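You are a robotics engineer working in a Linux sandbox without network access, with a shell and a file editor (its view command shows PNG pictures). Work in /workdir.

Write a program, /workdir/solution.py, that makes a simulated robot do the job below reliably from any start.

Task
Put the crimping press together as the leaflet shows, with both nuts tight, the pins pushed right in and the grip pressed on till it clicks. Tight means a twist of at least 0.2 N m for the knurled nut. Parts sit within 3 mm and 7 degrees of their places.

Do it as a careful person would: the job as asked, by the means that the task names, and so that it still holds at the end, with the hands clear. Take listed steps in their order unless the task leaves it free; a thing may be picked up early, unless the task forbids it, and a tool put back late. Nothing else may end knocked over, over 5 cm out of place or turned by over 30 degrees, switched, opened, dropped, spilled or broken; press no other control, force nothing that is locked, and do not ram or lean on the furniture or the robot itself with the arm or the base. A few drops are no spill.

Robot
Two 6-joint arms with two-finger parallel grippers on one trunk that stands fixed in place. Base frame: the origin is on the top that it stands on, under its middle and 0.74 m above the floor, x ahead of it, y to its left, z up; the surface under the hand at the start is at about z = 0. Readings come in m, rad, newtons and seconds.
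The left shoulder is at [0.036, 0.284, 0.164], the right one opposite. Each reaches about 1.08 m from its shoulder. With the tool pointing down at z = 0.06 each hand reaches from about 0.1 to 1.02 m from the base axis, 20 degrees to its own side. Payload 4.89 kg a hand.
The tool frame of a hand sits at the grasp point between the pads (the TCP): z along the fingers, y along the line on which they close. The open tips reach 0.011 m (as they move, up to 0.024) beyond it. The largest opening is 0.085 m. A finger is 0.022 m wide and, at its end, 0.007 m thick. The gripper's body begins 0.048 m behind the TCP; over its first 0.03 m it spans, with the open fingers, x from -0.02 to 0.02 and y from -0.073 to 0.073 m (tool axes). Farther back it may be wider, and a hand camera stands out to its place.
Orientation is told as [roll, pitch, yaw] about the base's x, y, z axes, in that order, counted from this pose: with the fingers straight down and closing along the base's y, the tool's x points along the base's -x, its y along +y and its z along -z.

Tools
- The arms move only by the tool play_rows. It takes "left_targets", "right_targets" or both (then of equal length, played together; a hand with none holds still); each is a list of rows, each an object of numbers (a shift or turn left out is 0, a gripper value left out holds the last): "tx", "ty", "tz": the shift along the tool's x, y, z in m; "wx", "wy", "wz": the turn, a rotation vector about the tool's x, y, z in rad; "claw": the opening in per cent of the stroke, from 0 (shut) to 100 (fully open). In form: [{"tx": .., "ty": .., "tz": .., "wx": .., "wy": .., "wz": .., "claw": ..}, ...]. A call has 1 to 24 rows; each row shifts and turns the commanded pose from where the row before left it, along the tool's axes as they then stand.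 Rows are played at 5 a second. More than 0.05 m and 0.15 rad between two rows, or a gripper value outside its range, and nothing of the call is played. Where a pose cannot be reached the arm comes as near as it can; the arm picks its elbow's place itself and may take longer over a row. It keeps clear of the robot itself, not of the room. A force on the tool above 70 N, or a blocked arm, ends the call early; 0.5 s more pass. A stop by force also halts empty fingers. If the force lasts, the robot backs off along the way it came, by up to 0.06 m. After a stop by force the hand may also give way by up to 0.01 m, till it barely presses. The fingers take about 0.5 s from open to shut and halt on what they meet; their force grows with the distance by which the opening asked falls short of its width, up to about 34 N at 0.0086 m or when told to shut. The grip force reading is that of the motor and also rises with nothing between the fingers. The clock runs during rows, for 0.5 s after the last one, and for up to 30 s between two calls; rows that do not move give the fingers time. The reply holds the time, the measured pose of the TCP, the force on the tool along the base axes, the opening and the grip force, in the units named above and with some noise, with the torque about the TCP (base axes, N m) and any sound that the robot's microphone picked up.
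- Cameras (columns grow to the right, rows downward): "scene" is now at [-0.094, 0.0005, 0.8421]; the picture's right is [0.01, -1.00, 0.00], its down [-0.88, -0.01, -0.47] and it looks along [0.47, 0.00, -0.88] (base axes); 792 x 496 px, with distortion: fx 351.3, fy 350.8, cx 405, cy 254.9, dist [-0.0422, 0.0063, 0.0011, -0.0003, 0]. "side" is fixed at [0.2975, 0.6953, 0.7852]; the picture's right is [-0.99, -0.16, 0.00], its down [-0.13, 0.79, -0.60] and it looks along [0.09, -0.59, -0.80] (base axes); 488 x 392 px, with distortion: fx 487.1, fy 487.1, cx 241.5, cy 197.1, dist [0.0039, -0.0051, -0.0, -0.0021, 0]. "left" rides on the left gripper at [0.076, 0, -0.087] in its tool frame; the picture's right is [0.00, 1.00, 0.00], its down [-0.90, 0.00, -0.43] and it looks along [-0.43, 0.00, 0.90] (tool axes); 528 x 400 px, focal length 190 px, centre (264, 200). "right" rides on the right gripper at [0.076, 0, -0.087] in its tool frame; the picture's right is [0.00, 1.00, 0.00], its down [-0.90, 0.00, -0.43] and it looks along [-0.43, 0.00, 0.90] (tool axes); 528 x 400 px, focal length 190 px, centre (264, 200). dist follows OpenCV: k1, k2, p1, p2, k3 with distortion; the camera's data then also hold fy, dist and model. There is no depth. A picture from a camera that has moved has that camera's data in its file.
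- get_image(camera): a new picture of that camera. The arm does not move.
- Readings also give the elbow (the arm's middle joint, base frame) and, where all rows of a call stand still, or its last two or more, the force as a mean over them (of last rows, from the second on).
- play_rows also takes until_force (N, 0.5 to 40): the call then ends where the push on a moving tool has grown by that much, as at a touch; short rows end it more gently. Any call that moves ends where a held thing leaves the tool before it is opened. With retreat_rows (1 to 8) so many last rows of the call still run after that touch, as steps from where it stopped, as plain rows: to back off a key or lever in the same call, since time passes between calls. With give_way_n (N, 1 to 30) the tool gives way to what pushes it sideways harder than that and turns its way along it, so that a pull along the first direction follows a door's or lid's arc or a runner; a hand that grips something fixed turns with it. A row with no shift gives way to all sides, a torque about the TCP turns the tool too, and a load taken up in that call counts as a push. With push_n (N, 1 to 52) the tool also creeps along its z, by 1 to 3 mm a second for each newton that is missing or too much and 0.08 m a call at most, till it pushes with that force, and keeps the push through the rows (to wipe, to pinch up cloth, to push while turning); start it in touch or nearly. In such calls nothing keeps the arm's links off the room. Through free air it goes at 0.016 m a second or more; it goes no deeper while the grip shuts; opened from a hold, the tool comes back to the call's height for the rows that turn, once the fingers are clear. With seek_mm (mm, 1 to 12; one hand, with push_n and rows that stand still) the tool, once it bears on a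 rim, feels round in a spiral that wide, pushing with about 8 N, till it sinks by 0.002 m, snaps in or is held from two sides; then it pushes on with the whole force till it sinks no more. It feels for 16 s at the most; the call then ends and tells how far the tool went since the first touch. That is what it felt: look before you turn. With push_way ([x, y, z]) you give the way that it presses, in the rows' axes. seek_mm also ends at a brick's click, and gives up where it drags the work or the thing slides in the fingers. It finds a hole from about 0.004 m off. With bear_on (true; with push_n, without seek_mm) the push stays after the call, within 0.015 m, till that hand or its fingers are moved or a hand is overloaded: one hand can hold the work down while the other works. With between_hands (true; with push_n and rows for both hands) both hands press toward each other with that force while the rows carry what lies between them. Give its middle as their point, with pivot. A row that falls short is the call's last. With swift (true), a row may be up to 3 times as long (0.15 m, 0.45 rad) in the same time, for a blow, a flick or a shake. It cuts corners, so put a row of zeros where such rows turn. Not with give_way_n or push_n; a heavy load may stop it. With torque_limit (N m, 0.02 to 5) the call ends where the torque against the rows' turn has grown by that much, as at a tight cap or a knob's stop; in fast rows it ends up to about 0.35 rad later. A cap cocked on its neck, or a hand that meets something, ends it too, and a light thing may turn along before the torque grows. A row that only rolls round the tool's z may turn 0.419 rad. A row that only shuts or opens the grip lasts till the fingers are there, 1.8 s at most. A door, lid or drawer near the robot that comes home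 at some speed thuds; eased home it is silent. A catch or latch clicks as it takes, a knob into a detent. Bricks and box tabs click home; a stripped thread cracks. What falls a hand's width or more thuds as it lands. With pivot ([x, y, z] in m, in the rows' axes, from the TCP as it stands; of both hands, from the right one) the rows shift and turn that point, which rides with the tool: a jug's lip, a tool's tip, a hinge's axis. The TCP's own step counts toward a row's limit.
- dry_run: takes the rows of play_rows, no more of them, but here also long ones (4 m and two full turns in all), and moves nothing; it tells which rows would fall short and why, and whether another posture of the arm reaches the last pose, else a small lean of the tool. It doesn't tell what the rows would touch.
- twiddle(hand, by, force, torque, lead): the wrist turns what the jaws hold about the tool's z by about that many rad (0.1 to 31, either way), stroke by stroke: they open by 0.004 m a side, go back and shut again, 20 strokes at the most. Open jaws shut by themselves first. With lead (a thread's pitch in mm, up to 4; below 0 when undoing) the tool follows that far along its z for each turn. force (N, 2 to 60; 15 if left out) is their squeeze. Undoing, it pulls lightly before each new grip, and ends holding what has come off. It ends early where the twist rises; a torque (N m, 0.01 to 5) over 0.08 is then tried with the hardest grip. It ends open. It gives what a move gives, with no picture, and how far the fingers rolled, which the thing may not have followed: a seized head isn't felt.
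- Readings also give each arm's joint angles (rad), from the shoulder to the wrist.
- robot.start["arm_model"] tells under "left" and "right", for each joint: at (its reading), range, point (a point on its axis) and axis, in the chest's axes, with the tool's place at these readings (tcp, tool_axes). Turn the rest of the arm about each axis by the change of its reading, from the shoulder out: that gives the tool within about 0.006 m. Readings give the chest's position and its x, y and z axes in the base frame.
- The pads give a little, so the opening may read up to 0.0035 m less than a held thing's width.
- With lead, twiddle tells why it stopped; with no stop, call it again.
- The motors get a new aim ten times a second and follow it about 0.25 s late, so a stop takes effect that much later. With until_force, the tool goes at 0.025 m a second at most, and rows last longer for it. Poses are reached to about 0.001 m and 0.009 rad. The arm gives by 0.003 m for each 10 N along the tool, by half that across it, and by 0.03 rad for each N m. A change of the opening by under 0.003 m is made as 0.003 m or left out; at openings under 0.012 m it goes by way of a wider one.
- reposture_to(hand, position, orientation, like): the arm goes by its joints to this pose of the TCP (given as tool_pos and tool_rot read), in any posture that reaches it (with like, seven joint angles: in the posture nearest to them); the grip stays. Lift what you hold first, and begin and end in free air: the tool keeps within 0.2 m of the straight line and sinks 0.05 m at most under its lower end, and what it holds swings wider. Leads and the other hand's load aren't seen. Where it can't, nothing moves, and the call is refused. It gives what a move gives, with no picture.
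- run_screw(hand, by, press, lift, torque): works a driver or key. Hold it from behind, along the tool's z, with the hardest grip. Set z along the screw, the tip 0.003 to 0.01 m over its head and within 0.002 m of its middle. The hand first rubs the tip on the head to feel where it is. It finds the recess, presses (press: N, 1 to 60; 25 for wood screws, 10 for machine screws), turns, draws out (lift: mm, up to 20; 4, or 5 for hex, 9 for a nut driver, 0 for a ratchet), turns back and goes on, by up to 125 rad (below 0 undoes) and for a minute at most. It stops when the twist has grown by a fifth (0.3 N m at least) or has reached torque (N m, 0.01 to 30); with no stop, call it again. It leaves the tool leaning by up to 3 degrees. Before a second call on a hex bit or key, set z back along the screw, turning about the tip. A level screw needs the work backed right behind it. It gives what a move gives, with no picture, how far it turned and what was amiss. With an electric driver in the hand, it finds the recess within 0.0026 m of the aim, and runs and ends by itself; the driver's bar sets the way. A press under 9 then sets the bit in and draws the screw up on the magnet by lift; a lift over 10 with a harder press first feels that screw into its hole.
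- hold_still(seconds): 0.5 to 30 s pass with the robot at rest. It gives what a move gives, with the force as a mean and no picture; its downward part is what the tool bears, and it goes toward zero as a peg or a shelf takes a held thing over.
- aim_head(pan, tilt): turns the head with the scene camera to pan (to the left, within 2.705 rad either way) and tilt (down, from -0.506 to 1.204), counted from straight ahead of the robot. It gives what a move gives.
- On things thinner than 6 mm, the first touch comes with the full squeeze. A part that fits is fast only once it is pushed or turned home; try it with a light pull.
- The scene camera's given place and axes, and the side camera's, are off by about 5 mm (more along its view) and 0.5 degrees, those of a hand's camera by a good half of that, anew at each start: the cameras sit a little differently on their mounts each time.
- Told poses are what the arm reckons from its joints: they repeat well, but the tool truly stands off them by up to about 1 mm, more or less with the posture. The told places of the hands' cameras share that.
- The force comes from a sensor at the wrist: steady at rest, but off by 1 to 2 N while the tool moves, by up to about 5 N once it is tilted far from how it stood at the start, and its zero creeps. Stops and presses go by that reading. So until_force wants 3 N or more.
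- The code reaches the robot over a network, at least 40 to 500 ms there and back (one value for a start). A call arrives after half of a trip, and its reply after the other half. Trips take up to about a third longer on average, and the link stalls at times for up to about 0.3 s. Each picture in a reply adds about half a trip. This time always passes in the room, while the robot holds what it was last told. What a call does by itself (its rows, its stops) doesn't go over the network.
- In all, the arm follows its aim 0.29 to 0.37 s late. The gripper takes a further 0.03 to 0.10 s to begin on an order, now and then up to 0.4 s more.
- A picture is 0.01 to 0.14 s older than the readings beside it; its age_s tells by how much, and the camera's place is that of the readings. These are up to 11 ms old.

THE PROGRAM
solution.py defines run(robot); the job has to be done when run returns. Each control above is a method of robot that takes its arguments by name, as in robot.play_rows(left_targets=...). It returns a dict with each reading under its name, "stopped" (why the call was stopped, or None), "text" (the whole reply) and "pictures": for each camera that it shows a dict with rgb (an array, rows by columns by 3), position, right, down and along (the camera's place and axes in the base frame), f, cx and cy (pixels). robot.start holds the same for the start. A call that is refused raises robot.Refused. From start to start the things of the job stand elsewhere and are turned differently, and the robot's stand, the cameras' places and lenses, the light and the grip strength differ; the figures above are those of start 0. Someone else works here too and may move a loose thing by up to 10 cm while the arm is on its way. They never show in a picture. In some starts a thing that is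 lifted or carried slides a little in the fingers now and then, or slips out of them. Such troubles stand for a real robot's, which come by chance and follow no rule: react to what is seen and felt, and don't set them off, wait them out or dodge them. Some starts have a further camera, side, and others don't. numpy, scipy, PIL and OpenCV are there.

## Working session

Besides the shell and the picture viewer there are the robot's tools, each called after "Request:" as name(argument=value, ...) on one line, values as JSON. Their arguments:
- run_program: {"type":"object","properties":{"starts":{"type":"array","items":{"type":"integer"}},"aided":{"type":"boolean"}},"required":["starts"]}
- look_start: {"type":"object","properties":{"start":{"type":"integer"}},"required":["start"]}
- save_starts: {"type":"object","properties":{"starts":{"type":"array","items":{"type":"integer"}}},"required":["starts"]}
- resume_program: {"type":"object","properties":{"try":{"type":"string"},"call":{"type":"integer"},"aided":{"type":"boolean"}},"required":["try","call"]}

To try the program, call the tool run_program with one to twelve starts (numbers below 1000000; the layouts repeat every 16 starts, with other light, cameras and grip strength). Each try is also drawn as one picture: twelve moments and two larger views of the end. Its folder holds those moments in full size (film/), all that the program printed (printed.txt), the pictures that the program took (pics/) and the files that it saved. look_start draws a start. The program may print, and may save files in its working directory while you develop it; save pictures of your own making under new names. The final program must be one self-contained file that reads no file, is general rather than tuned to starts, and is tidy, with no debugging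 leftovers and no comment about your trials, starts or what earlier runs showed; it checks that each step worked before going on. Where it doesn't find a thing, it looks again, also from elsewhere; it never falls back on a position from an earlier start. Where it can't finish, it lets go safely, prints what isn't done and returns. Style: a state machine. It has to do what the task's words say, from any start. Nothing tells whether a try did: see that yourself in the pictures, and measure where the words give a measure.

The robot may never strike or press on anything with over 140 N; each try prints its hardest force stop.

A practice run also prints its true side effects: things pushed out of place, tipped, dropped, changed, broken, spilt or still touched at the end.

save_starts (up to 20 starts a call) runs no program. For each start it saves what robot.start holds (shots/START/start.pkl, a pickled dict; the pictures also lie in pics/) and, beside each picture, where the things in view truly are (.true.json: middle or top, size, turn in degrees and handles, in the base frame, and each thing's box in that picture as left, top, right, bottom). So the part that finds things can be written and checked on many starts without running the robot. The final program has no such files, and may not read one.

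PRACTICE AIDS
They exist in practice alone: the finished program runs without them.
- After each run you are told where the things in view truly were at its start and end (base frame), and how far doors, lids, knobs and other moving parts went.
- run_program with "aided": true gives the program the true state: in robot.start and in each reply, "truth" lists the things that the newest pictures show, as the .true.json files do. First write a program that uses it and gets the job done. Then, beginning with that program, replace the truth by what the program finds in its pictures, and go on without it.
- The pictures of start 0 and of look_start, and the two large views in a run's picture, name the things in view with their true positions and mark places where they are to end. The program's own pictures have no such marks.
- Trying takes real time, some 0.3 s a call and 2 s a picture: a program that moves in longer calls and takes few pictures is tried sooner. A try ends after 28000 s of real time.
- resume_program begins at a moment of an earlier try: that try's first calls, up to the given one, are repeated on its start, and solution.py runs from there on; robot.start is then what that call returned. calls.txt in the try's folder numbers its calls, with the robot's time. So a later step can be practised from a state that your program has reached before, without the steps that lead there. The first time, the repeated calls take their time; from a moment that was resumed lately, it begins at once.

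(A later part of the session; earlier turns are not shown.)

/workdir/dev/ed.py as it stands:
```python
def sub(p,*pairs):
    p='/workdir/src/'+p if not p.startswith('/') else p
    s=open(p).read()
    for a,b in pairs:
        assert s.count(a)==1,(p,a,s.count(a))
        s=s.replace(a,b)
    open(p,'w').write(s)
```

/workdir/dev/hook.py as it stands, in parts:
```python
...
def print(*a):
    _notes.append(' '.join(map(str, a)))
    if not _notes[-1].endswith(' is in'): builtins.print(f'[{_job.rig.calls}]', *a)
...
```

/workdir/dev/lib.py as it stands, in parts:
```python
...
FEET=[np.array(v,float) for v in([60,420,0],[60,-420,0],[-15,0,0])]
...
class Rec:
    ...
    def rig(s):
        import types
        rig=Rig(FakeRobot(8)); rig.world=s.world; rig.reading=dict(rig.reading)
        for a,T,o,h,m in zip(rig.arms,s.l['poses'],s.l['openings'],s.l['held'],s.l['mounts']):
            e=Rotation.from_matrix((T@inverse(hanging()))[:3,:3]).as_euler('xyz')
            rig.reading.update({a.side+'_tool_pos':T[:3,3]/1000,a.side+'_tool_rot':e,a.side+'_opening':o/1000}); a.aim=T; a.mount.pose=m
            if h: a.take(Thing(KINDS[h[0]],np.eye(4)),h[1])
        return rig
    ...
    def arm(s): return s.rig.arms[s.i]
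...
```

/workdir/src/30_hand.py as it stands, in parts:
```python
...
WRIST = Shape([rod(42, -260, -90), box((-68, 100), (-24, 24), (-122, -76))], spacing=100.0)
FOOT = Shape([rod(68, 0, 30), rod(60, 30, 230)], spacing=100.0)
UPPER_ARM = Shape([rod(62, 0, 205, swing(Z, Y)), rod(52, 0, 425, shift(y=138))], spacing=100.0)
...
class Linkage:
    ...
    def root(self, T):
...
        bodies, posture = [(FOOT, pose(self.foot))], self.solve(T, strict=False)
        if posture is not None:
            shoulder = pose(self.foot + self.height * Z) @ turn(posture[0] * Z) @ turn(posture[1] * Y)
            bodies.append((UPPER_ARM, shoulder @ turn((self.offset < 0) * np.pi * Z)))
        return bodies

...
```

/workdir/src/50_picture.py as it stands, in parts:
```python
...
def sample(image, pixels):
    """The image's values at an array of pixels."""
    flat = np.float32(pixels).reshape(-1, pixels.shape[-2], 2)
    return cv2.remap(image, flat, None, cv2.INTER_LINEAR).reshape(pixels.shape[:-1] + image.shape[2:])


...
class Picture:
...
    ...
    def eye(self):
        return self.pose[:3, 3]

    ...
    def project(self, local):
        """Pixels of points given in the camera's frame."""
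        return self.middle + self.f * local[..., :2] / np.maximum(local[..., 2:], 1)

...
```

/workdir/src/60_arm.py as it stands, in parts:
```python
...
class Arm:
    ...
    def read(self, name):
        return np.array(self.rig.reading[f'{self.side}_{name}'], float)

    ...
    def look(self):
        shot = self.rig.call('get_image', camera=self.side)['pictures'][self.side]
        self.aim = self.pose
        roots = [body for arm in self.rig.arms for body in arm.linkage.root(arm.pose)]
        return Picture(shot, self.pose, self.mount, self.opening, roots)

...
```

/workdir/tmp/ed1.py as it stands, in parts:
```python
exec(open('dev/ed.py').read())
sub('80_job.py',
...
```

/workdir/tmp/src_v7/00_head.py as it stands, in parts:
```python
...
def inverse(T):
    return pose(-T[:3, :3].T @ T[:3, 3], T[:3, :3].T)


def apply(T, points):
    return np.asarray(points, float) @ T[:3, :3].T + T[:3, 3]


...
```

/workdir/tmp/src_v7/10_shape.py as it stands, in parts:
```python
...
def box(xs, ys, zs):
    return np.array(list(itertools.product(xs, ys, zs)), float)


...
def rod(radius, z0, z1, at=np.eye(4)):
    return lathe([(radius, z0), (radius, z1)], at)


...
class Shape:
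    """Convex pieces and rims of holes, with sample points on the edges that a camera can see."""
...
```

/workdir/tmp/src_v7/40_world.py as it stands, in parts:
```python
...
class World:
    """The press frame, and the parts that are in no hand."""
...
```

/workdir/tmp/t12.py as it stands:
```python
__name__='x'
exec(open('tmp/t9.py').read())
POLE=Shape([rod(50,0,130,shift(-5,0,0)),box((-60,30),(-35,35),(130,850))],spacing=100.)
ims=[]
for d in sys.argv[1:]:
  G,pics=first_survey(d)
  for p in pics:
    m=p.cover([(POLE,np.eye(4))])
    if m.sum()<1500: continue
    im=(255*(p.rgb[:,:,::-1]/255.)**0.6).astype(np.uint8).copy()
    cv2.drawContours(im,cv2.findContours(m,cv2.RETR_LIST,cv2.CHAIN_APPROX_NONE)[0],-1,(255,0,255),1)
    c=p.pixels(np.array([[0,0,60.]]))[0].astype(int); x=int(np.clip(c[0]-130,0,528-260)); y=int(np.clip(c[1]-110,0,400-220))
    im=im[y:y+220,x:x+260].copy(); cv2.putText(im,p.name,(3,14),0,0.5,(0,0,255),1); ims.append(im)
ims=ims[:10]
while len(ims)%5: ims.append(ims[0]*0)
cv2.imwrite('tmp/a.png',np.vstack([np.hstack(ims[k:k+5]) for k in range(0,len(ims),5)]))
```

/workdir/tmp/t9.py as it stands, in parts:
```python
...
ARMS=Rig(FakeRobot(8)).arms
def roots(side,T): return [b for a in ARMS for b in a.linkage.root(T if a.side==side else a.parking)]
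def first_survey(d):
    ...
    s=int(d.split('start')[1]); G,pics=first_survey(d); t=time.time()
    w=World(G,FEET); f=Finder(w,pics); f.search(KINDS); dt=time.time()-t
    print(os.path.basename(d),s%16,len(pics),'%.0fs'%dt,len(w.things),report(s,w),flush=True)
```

View /workdir/tmp/a.png

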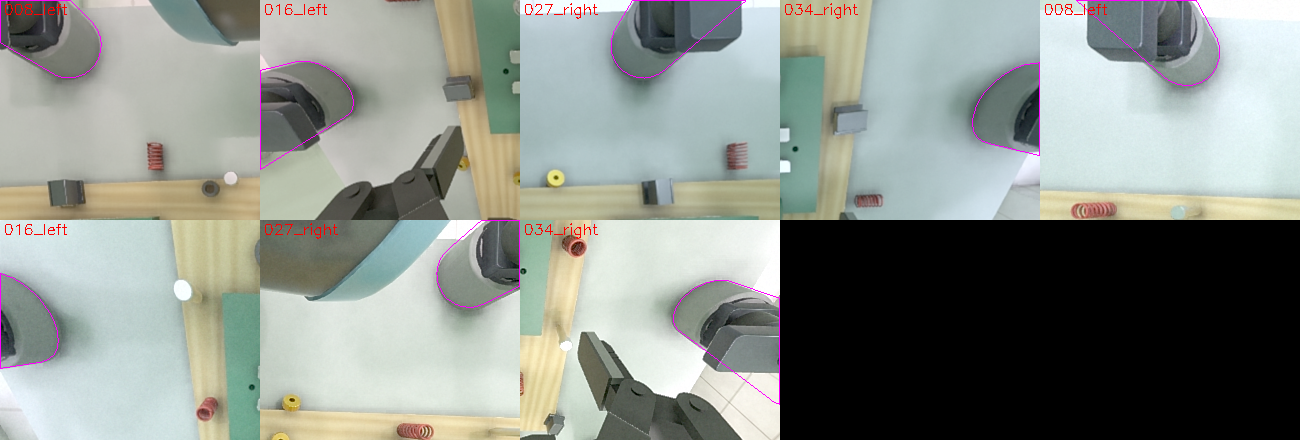

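```bash
cd /workdir && export OMP_NUM_THREADS=1 && sed -i 's/box((-60,30),(-35,35),(130,850))/box((-60,58),(-38,38),(150,850))/; s/rod(50,0,130/rod(51,0,150/' tmp/t12.py && python3 tmp/t12.py runs/027_start207 runs/027_start203; cat tmp/o_base.txt
```

```text
027_start200 8 14 28s 17 
027_start201 9 14 30s 17 
027_start202 10 14 32s 17 anvil die e=3.7 tilt 11/22
027_start204 12 14 23s 17 
027_start205 13 14 35s 17 
```

View /workdir/tmp/a.png

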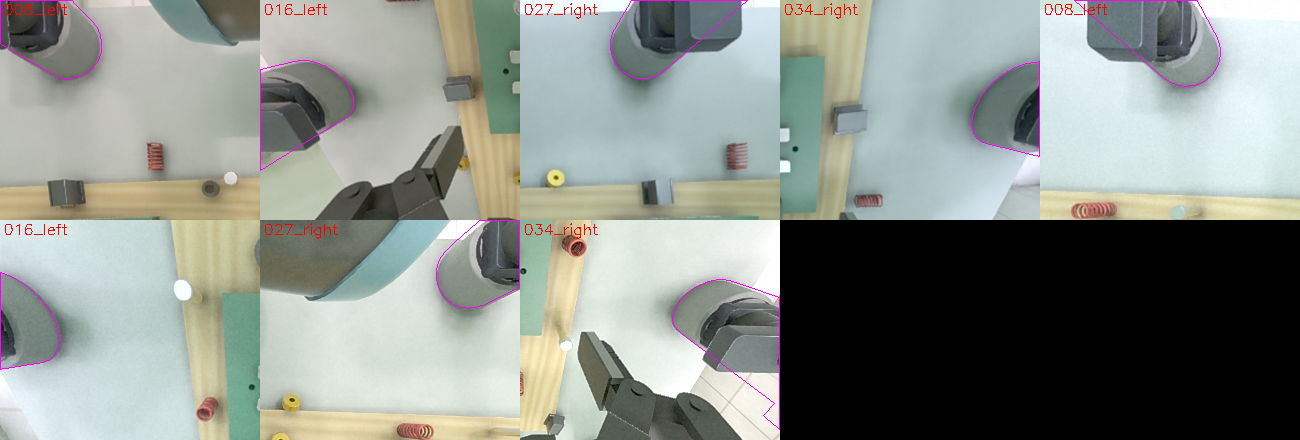

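```bash
cd /workdir && export OMP_NUM_THREADS=1 && sed -i 's/box((-60,58),(-38,38),(150,850))/box((-60,50),(-80,80),(135,850))/' tmp/t12.py && python3 tmp/t12.py runs/027_start207 runs/027_start203; cat tmp/o_base.txt; ps aux | grep t9.py | head
```

```text
027_start200 8 14 28s 17 
027_start201 9 14 30s 17 
027_start202 10 14 32s 17 anvil die e=3.7 tilt 11/22
027_start204 12 14 23s 17 
027_start205 13 14 35s 17 
027_start206 14 14 26s 17 
agent     9958  0.0  0.0   4320  2680 ?        S    22:20   0:00 grep t9.py
```

View /workdir/tmp/a.png

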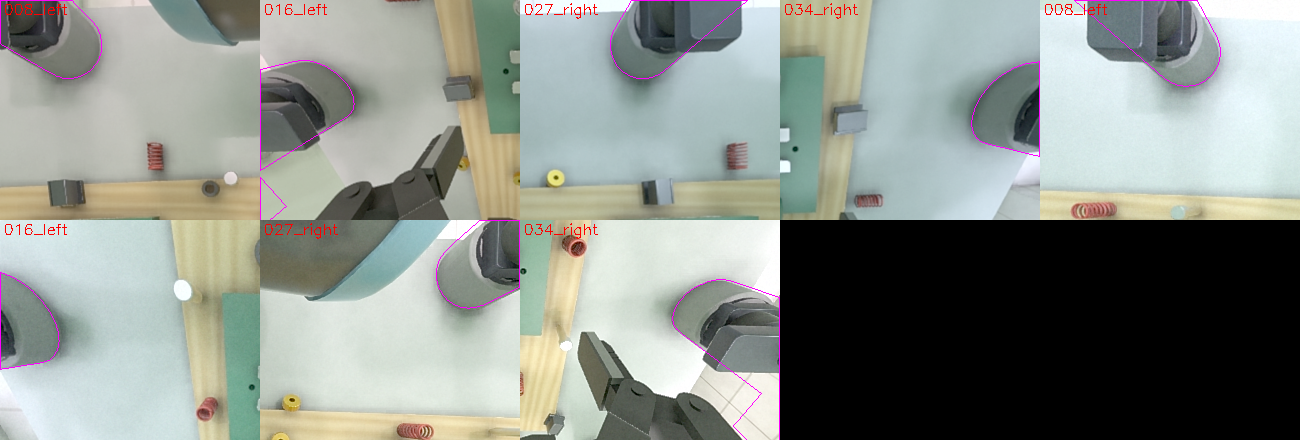

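```bash
cd /workdir && export OMP_NUM_THREADS=1 && cat > tmp/t13.py <<'EOF'
__name__='x'
exec(open('tmp/t9.py').read())
# space carving: voxels that are dark in all views that see them
P=[]
for d in ('runs/027_start207','runs/027_start203'): P+=first_survey(d)[1]
V=np.stack(np.mgrid[-90:130:5,-110:111:5,20:260:5],-1).astype(float); pts=V.reshape(-1,3); bright=np.zeros(len(pts)); seen=np.zeros(len(pts))
for p in P:
    loc=apply(inverse(p.pose),pts); u=p.project(loc); ok=(loc[:,2]>20)&(abs(u-p.size/2)<p.size/2-2).all(1)
    g=np.float32(p.rgb).mean(2); v=sample(g,u[None].reshape(-1,45,2)).ravel()/np.percentile(g,75); ok&=sample(np.float32(p.past_hand),u.reshape(-1,45,2)).ravel()>0.5
    seen+=ok; bright+=ok&(v>0.72)
occ=((seen>=4)&(bright==0)).reshape(V.shape[:3])
for k in range(0,V.shape[2],3):
    q=V[:,:,k][occ[:,:,k]]
    if len(q): print(V[0,0,k,2],q.min(0)[:2],q.max(0)[:2],len(q))
EOF
python3 tmp/t13.py
```

```text
20.0 [-55. -50.] [70. 45.] 257
35.0 [-40. -50.] [55. 45.] 227
50.0 [-25. -45.] [55. 40.] 223
65.0 [-10. -50.] [55. 50.] 207
80.0 [  5. -45.] [65. 50.] 180
95.0 [ 25. -35.] [75. 35.] 127
110.0 [ 45. -20.] [85. 15.] 56
125.0 [  60. -105.] [80.  0.] 11
```

```bash
cd /workdir && export OMP_NUM_THREADS=1 && sed -i 's/^POLE=.*/POLE=Shape([rod(52,0,100),box((-50,90),(-48,48),(72,135))],spacing=100.)/' tmp/t12.py && python3 tmp/t12.py runs/027_start207 runs/027_start203
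```

```text
(no output)
```

View /workdir/tmp/a.png

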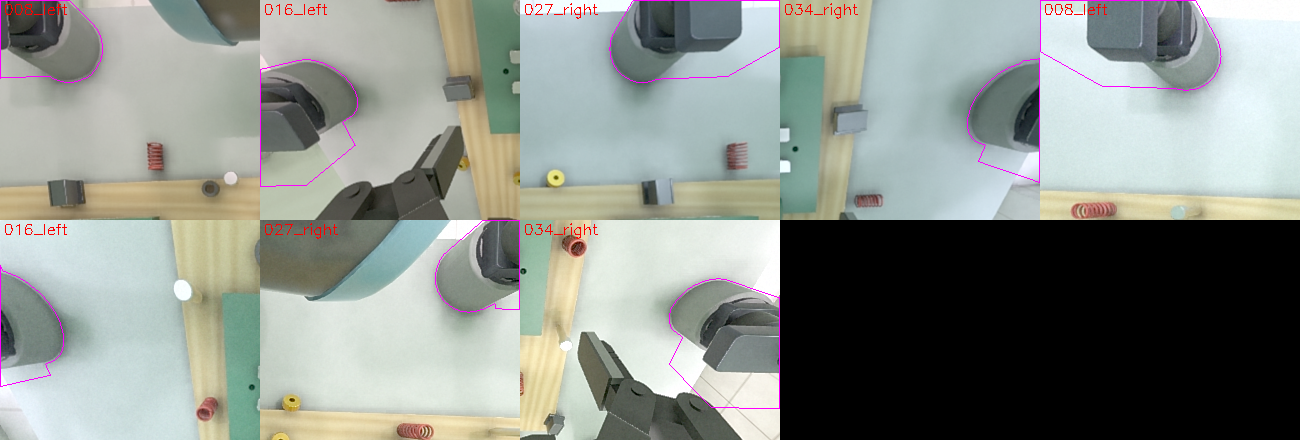

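```bash
cd /workdir && export OMP_NUM_THREADS=1 && python3 - <<'EOF'
exec(open('dev/ed.py').read())
sub('30_hand.py',("FOOT = Shape(","TRUNK = Shape([rod(52, 0, 100), box((-50, 86), (-44, 44), (82, 135))], spacing=100.0)\nFOOT = Shape("))
sub('60_arm.py',("""        roots = [body for arm in self.rig.arms for body in arm.linkage.root(arm.pose)]
        return Picture(shot, self.pose, self.mount, self.opening, roots)""",
"""        robot = [(TRUNK, np.eye(4)), *self.linkage.root(self.pose), *self.other.linkage.root(self.other.pose)]
        return Picture(shot, self.pose, self.mount, self.opening, robot)"""))
s=open('tmp/t9.py').read()
s=s.replace("return [b for a in ARMS","return [(TRUNK,np.eye(4))]+[b for a in ARMS").replace("World(G,FEET)","World(G,FEET[:2])")
open('tmp/t9.py','w').write(s)
EOF
pkill -f t9.py; cat tmp/o_base.txt
ls -d runs/027_* runs/021_* runs/020_* runs/022_start1[123][2-9] runs/022_start121 runs/023_* runs/019_start2* > tmp/list.txt; wc -l tmp/list.txt
(python3 tmp/t9.py $(awk 'NR%2==0' tmp/list.txt) > tmp/o_a.txt 2>&1 &); (python3 tmp/t9.py $(awk 'NR%2==1' tmp/list.txt) > tmp/o_b.txt 2>&1 &); sleep 560; cat tmp/o_a.txt tmp/o_b.txt
```

```text
027_start200 8 14 28s 17 
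027_start201 9 14 30s 17 
027_start202 10 14 32s 17 anvil die e=3.7 tilt 11/22
027_start204 12 14 23s 17 
027_start205 13 14 35s 17 
027_start206 14 14 26s 17 
027_start208 0 14 27s 17 MISSED crimping punch [537. 283.   7.]; +crimping punch [ 75. 498.   6.]
027_start209 1 14 23s 17 
57 tmp/list.txt
019_start28 12 14 24s 17 
020_start35 3 14 22s 17 
020_start37 5 14 26s 17 
020_start42 10 14 26s 17 
020_start44 12 14 24s 17 
020_start47 15 14 28s 17 MISSED crimping punch [215. 250.  34.]; +crimping punch [538. 258.  25.]
020_start57 9 14 29s 17 
021_start101 5 14 22s 17 
021_start106 10 14 29s 17 
021_start108 12 14 29s 17 
021_start111 15 14 33s 17 knurled nut e=1.9 tilt 0/17
021_start70 6 14 33s 17 
021_start77 13 14 40s 17 
022_start114 2 14 23s 17 
022_start121 9 14 24s 17 
019_start21 5 14 22s 17 
020_start34 2 14 20s 17 
020_start36 4 14 19s 17 ram plate e=3.8 tilt 4/4
020_start40 8 14 22s 17 
020_start43 11 14 28s 17 
020_start46 14 14 25s 17 
020_start48 0 14 30s 17 
021_start100 4 14 23s 17 
021_start104 8 14 29s 17 
021_start107 11 14 31s 17 
021_start110 14 14 26s 17 
021_start65 1 14 23s 17 
021_start71 7 14 28s 17 
022_start112 0 14 37s 16 MISSED crimping punch [537. 283.   7.]
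022_start115 3 14 27s 17 
022_start125 13 14 26s 17 
```

```bash
cd /workdir && cat src/75_fit.py; sleep 420; tail -n +16 tmp/o_a.txt; tail -n +17 tmp/o_b.txt
```

```text
# ---------------------------------------------------------------- putting a held part in its place

HOVER = 6.0
PITCH, TIGHT = 1.25, 0.2
WOUND_UP = 2.85


class Fitting:
    """The last stretch of a step: the tool pose with the part in its place, and the way there."""

    def __init__(self, arm, step, frame, delivery):
        self.arm, self.step, self.short, self.name = arm, step, delivery.short, step.kind.name
        self.way = frame[:3, :3] @ step.way
        self.goal = delivery.place @ inverse(arm.held_at)

    def at(self, back):
        return pose(-back * self.way) @ self.goal

    @property
    def start(self):
        return shift(z=HOVER) @ self.at(self.step.run) if self.step is LEAFLET[0] else self.at(self.step.run + HOVER)

    @property
    def left(self):
        """How far the part still is from its place."""
        return (self.goal - self.arm.pose)[:3, 3] @ self.way

    def follow_hand(self):
        """Take the sideways position to which the part has guided the hand as the true one."""
        self.goal = pose((self.arm.pose - self.at(self.left))[:3, 3]) @ self.goal

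    def seek(self):
        self.arm.seek(self.way, 10.0)
        note('seek', self.arm.rig.reading['stopped'], 'left', round(self.left, 2), off(self.at(self.left), self.arm.pose))
        self.follow_hand()

    def advance(self, back, force, step):
        """Go on up to that far from the place, or till something pushes back; tells whether it got there."""
        self.arm.feel(self.at(back), force, step, via=self.at((self.goal - self.arm.aim)[:3, 3] @ self.way))
        note('advance', back, 'left', round(self.left, 2), off(self.at(self.left), self.arm.pose), self.arm.read('wrist_force'), self.arm.read('wrist_torque'))
        return self.left < back + 1.5

    def thread(self, back):
        """Bring the part up to that far from its place, slowly at each rim, and feel for the way where it sticks."""
        stops = [b for entry in self.step.entries for b in (entry + 3, entry - 4) if b > back] + [back]
        for k, stop in enumerate(stops):
            remedies = [self.follow_hand, self.seek, self.seek]
            while self.left > stop + 1.5 and not self.advance(stop, 6.0, 2.0 if k % 2 or self.left - stop < 8 else 5.0):
                if not remedies:
                    raise Trouble(f'the {self.name} sticks {self.left:.0f} mm short of its place')
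                remedies.pop(0)()
            if not k:
                self.arm.aim = self.arm.pose

    def level(self):
        """Stand the die on the base before its slot and take it anew, so that it lies level in the fingers."""
        arm, width = self.arm, self.arm.held_width
        arm.feel(shift(z=-5) @ self.at(self.step.run), 3.0, 1.5)
        part, held = self.at(self.step.run) @ arm.held_at, arm.let_go()
        arm.set_opening(width + 5)
        arm.aim = arm.pose
        arm.set_opening(0)
        part[:2, 3] += (arm.pose - self.at(self.step.run))[:2, 3]
        arm.take(held, inverse(arm.pose) @ part)
        note('level', off(self.at(self.step.run), arm.pose), arm.read('wrist_force'))
        self.goal = shift(z=arm.pose[2, 3] - self.goal[2, 3] + 0.15) @ self.goal

    def push_home(self, push):
        """Push till the part bears; tells whether it is home."""
        arm = self.arm
        self.advance(min(self.step.slack, self.left) - 3 - push / 2.5, push, 1.2)
        bears = arm.rig.reading['stopped'] or -arm.read('wrist_force') @ self.way > 4
        if not arm.rig.reading['stopped']:
            arm.move(arm.pose)
        return bears and self.left < self.step.slack + 2.5

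    def put(self):
        """Bring the part home, or as near as the hand may go."""
        step = self.step
        if isinstance(step, Rest):
            self.advance(self.short or -25, 3.0, 2.0)
            return
        if step.kind is DIE:
            self.level()
        self.thread(self.short or step.slack + 4)
        if not self.short and not any(self.push_home(more * step.push) for more in (1.0, 1.4)):
            raise Trouble(f'the {self.name} stopped {self.left - step.slack:.1f} mm short of its place')

    def back_out(self):
        """Draw the part back to the start; tells whether it came."""
        return self.arm.feel(self.at(self.step.run + HOVER * (self.step.kind is not DIE)), 15.0) < 3


def turn_nut(arm, by, step, torque):
    """Take the nut anew and turn it on; tells whether the twist rose to that torque."""
    arm.roll_to(WOUND_UP, PITCH, 35.0)
    arm.set_opening(0)
    arm.aim = arm.pose
    if abs(arm.opening - 26) > 2.5:
        raise Trouble('the fingers missed the nut')
    stopped = arm.roll_to(WOUND_UP - by, PITCH, step=step, torque_limit=torque)['stopped']
    note('turn', by, torque, round(WOUND_UP - arm.spin, 2), arm.read('wrist_force'), arm.read('wrist_torque'), arm.read('grasp_force'), bool(stopped), arm.rig.heard)
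    return 'torque' in (stopped or '')


def screw_down(arm, place):
    """Run a nut that stands on its stud down in long strokes, then tighten it slowly, well past the twist that is asked."""
    over = pose(place + (6.5 + tip_reach(26)) * Z, (swing(arm.aim[:3, 2], -Z) @ arm.aim)[:3, :3])
    arm.travel(shift(z=30) @ over, 35.0)
    if arm.feel(over, 4.0, 5.0) > 2:
        raise Trouble('the fingers met something over the nut')
    spin = arm.spin
    is_tight = any(turn_nut(arm, 2 * WOUND_UP, 0.41, 0.75 * TIGHT) and turn_nut(arm, 1.1, 0.05, TIGHT) for _ in range(12))
    for _ in range(4):
        if not is_tight or turn_nut(arm, 1.1, 0.05, 1.8 * TIGHT):
            break
    arm.set_opening(35.0)
    arm.aim = arm.pose
    arm.roll_to(spin)
    if not is_tight:
        raise Trouble('the nut does not get tight')


def press_on(arm, place, way):
    """Push the grip along its rod with the side of the shut fingers, till it clicks."""
    down, end = unit(way * way[2] - Z), place - GRIP.shape.corners[:, 2].max() * way
    arm.set_opening(0)
    touches = [pose(end - 11 * way + (8 - tip_reach(0)) * down, np.column_stack([s * way, cross(down, s * way), down]))
               for s in SIDES]
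    for touch in sorted(touches, key=lambda T: twist(T, arm.aim)):
        start = pose(-14 * way) @ touch
        poses = arm.route(arm.aim, start, 0)
        if poses:
            arm.follow(poses)
            for force in (22.0, 28.0):
                arm.feel(pose(11 * way) @ touch, force, 1.2)
                note('press', off(touch, arm.pose), arm.read('wrist_force'), arm.rig.reading['stopped'], arm.rig.heard)
                arm.move(start)
                if re.search('snap|click', arm.rig.heard):
                    return
    raise Trouble('the grip does not click')
022_start132 4 14 18s 17 
023_start128 0 14 23s 16 MISSED crimping punch [537. 283.   7.]
023_start130 2 14 19s 17 
023_start133 5 14 17s 17 
023_start135 7 14 20s 17 
023_start138 10 14 21s 17 
023_start140 12 14 22s 17 
027_start200 8 14 25s 17 
027_start202 10 14 26s 17 anvil die e=3.7 tilt 11/22
027_start204 12 14 21s 17 
027_start206 14 14 23s 17 
027_start208 0 14 29s 16 MISSED crimping punch [537. 283.   7.]
027_start210 2 14 24s 17 
022_start136 8 14 28s 17 
023_start129 1 14 18s 17 
023_start131 3 14 20s 17 
023_start134 6 14 20s 17 
023_start137 9 14 20s 16 MISSED crimping punch [283. 123.  34.]
023_start139 11 14 26s 17 
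023_start141 13 14 33s 17 
027_start201 9 14 23s 17 
027_start203 11 14 28s 17 
027_start205 13 14 33s 17 
027_start207 15 14 30s 17 
027_start209 1 14 30s 17 
027_start211 3 14 33s 17 
```

```bash
cd /workdir && export OMP_NUM_THREADS=1 && python3 dev/final.py && cp solution.py tmp/final_v3.py && diff tmp/final_v2.py solution.py; python3 -m pyflakes solution.py 2>&1 | head
```

```text
used once: ['align', 'approach', 'choose', 'finish', 'recover', 'release', 'replan', 'secure']
unused in places {'tool'}
2213 lines; longest 138
462a463,465
> TRUNK = Shape([rod(52, 0, 100), box((-50, 86), (-44, 44), (82, 135))], spacing=100.0)
> FOOT = Shape([rod(68, 0, 30), rod(60, 30, 230)], spacing=100.0)
> UPPER_ARM = Shape([rod(62, 0, 205, swing(Z, Y)), rod(52, 0, 425, shift(y=138))], spacing=100.0)
540a544,551
>     def root(self, T):
>         """The foot and the upper arm at a tool pose, as bodies that may stand in a camera's way."""
>         bodies, posture = [(FOOT, pose(self.foot))], self.solve(T, strict=False)
>         if posture is not None:
>             shoulder = pose(self.foot + self.height * Z) @ turn(posture[0] * Z) @ turn(posture[1] * Y)
>             bodies.append((UPPER_ARM, shoulder @ turn((self.offset < 0) * np.pi * Z)))
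>         return bodies
> 
719c730
<     """A picture from a hand's camera, with the hand as it stood."""
---
>     """A picture from a hand's camera, with the hand and further bodies of the robot as they stood."""
721c732
<     def __init__(self, shot, tool, mount, opening):
---
>     def __init__(self, shot, tool, mount, opening, robot=()):
725c736
<         self.bodies = [(hand_shape(round(opening)), tool)]
---
>         self.bodies = [(hand_shape(round(opening)), tool), *robot]
1281c1292,1293
<         return Picture(shot, self.pose, self.mount, self.opening)
---
>         robot = [(TRUNK, np.eye(4)), *self.linkage.root(self.pose), *self.other.linkage.root(self.other.pose)]
>         return Picture(shot, self.pose, self.mount, self.opening, robot)
python3.13: No module named pyflakes
```

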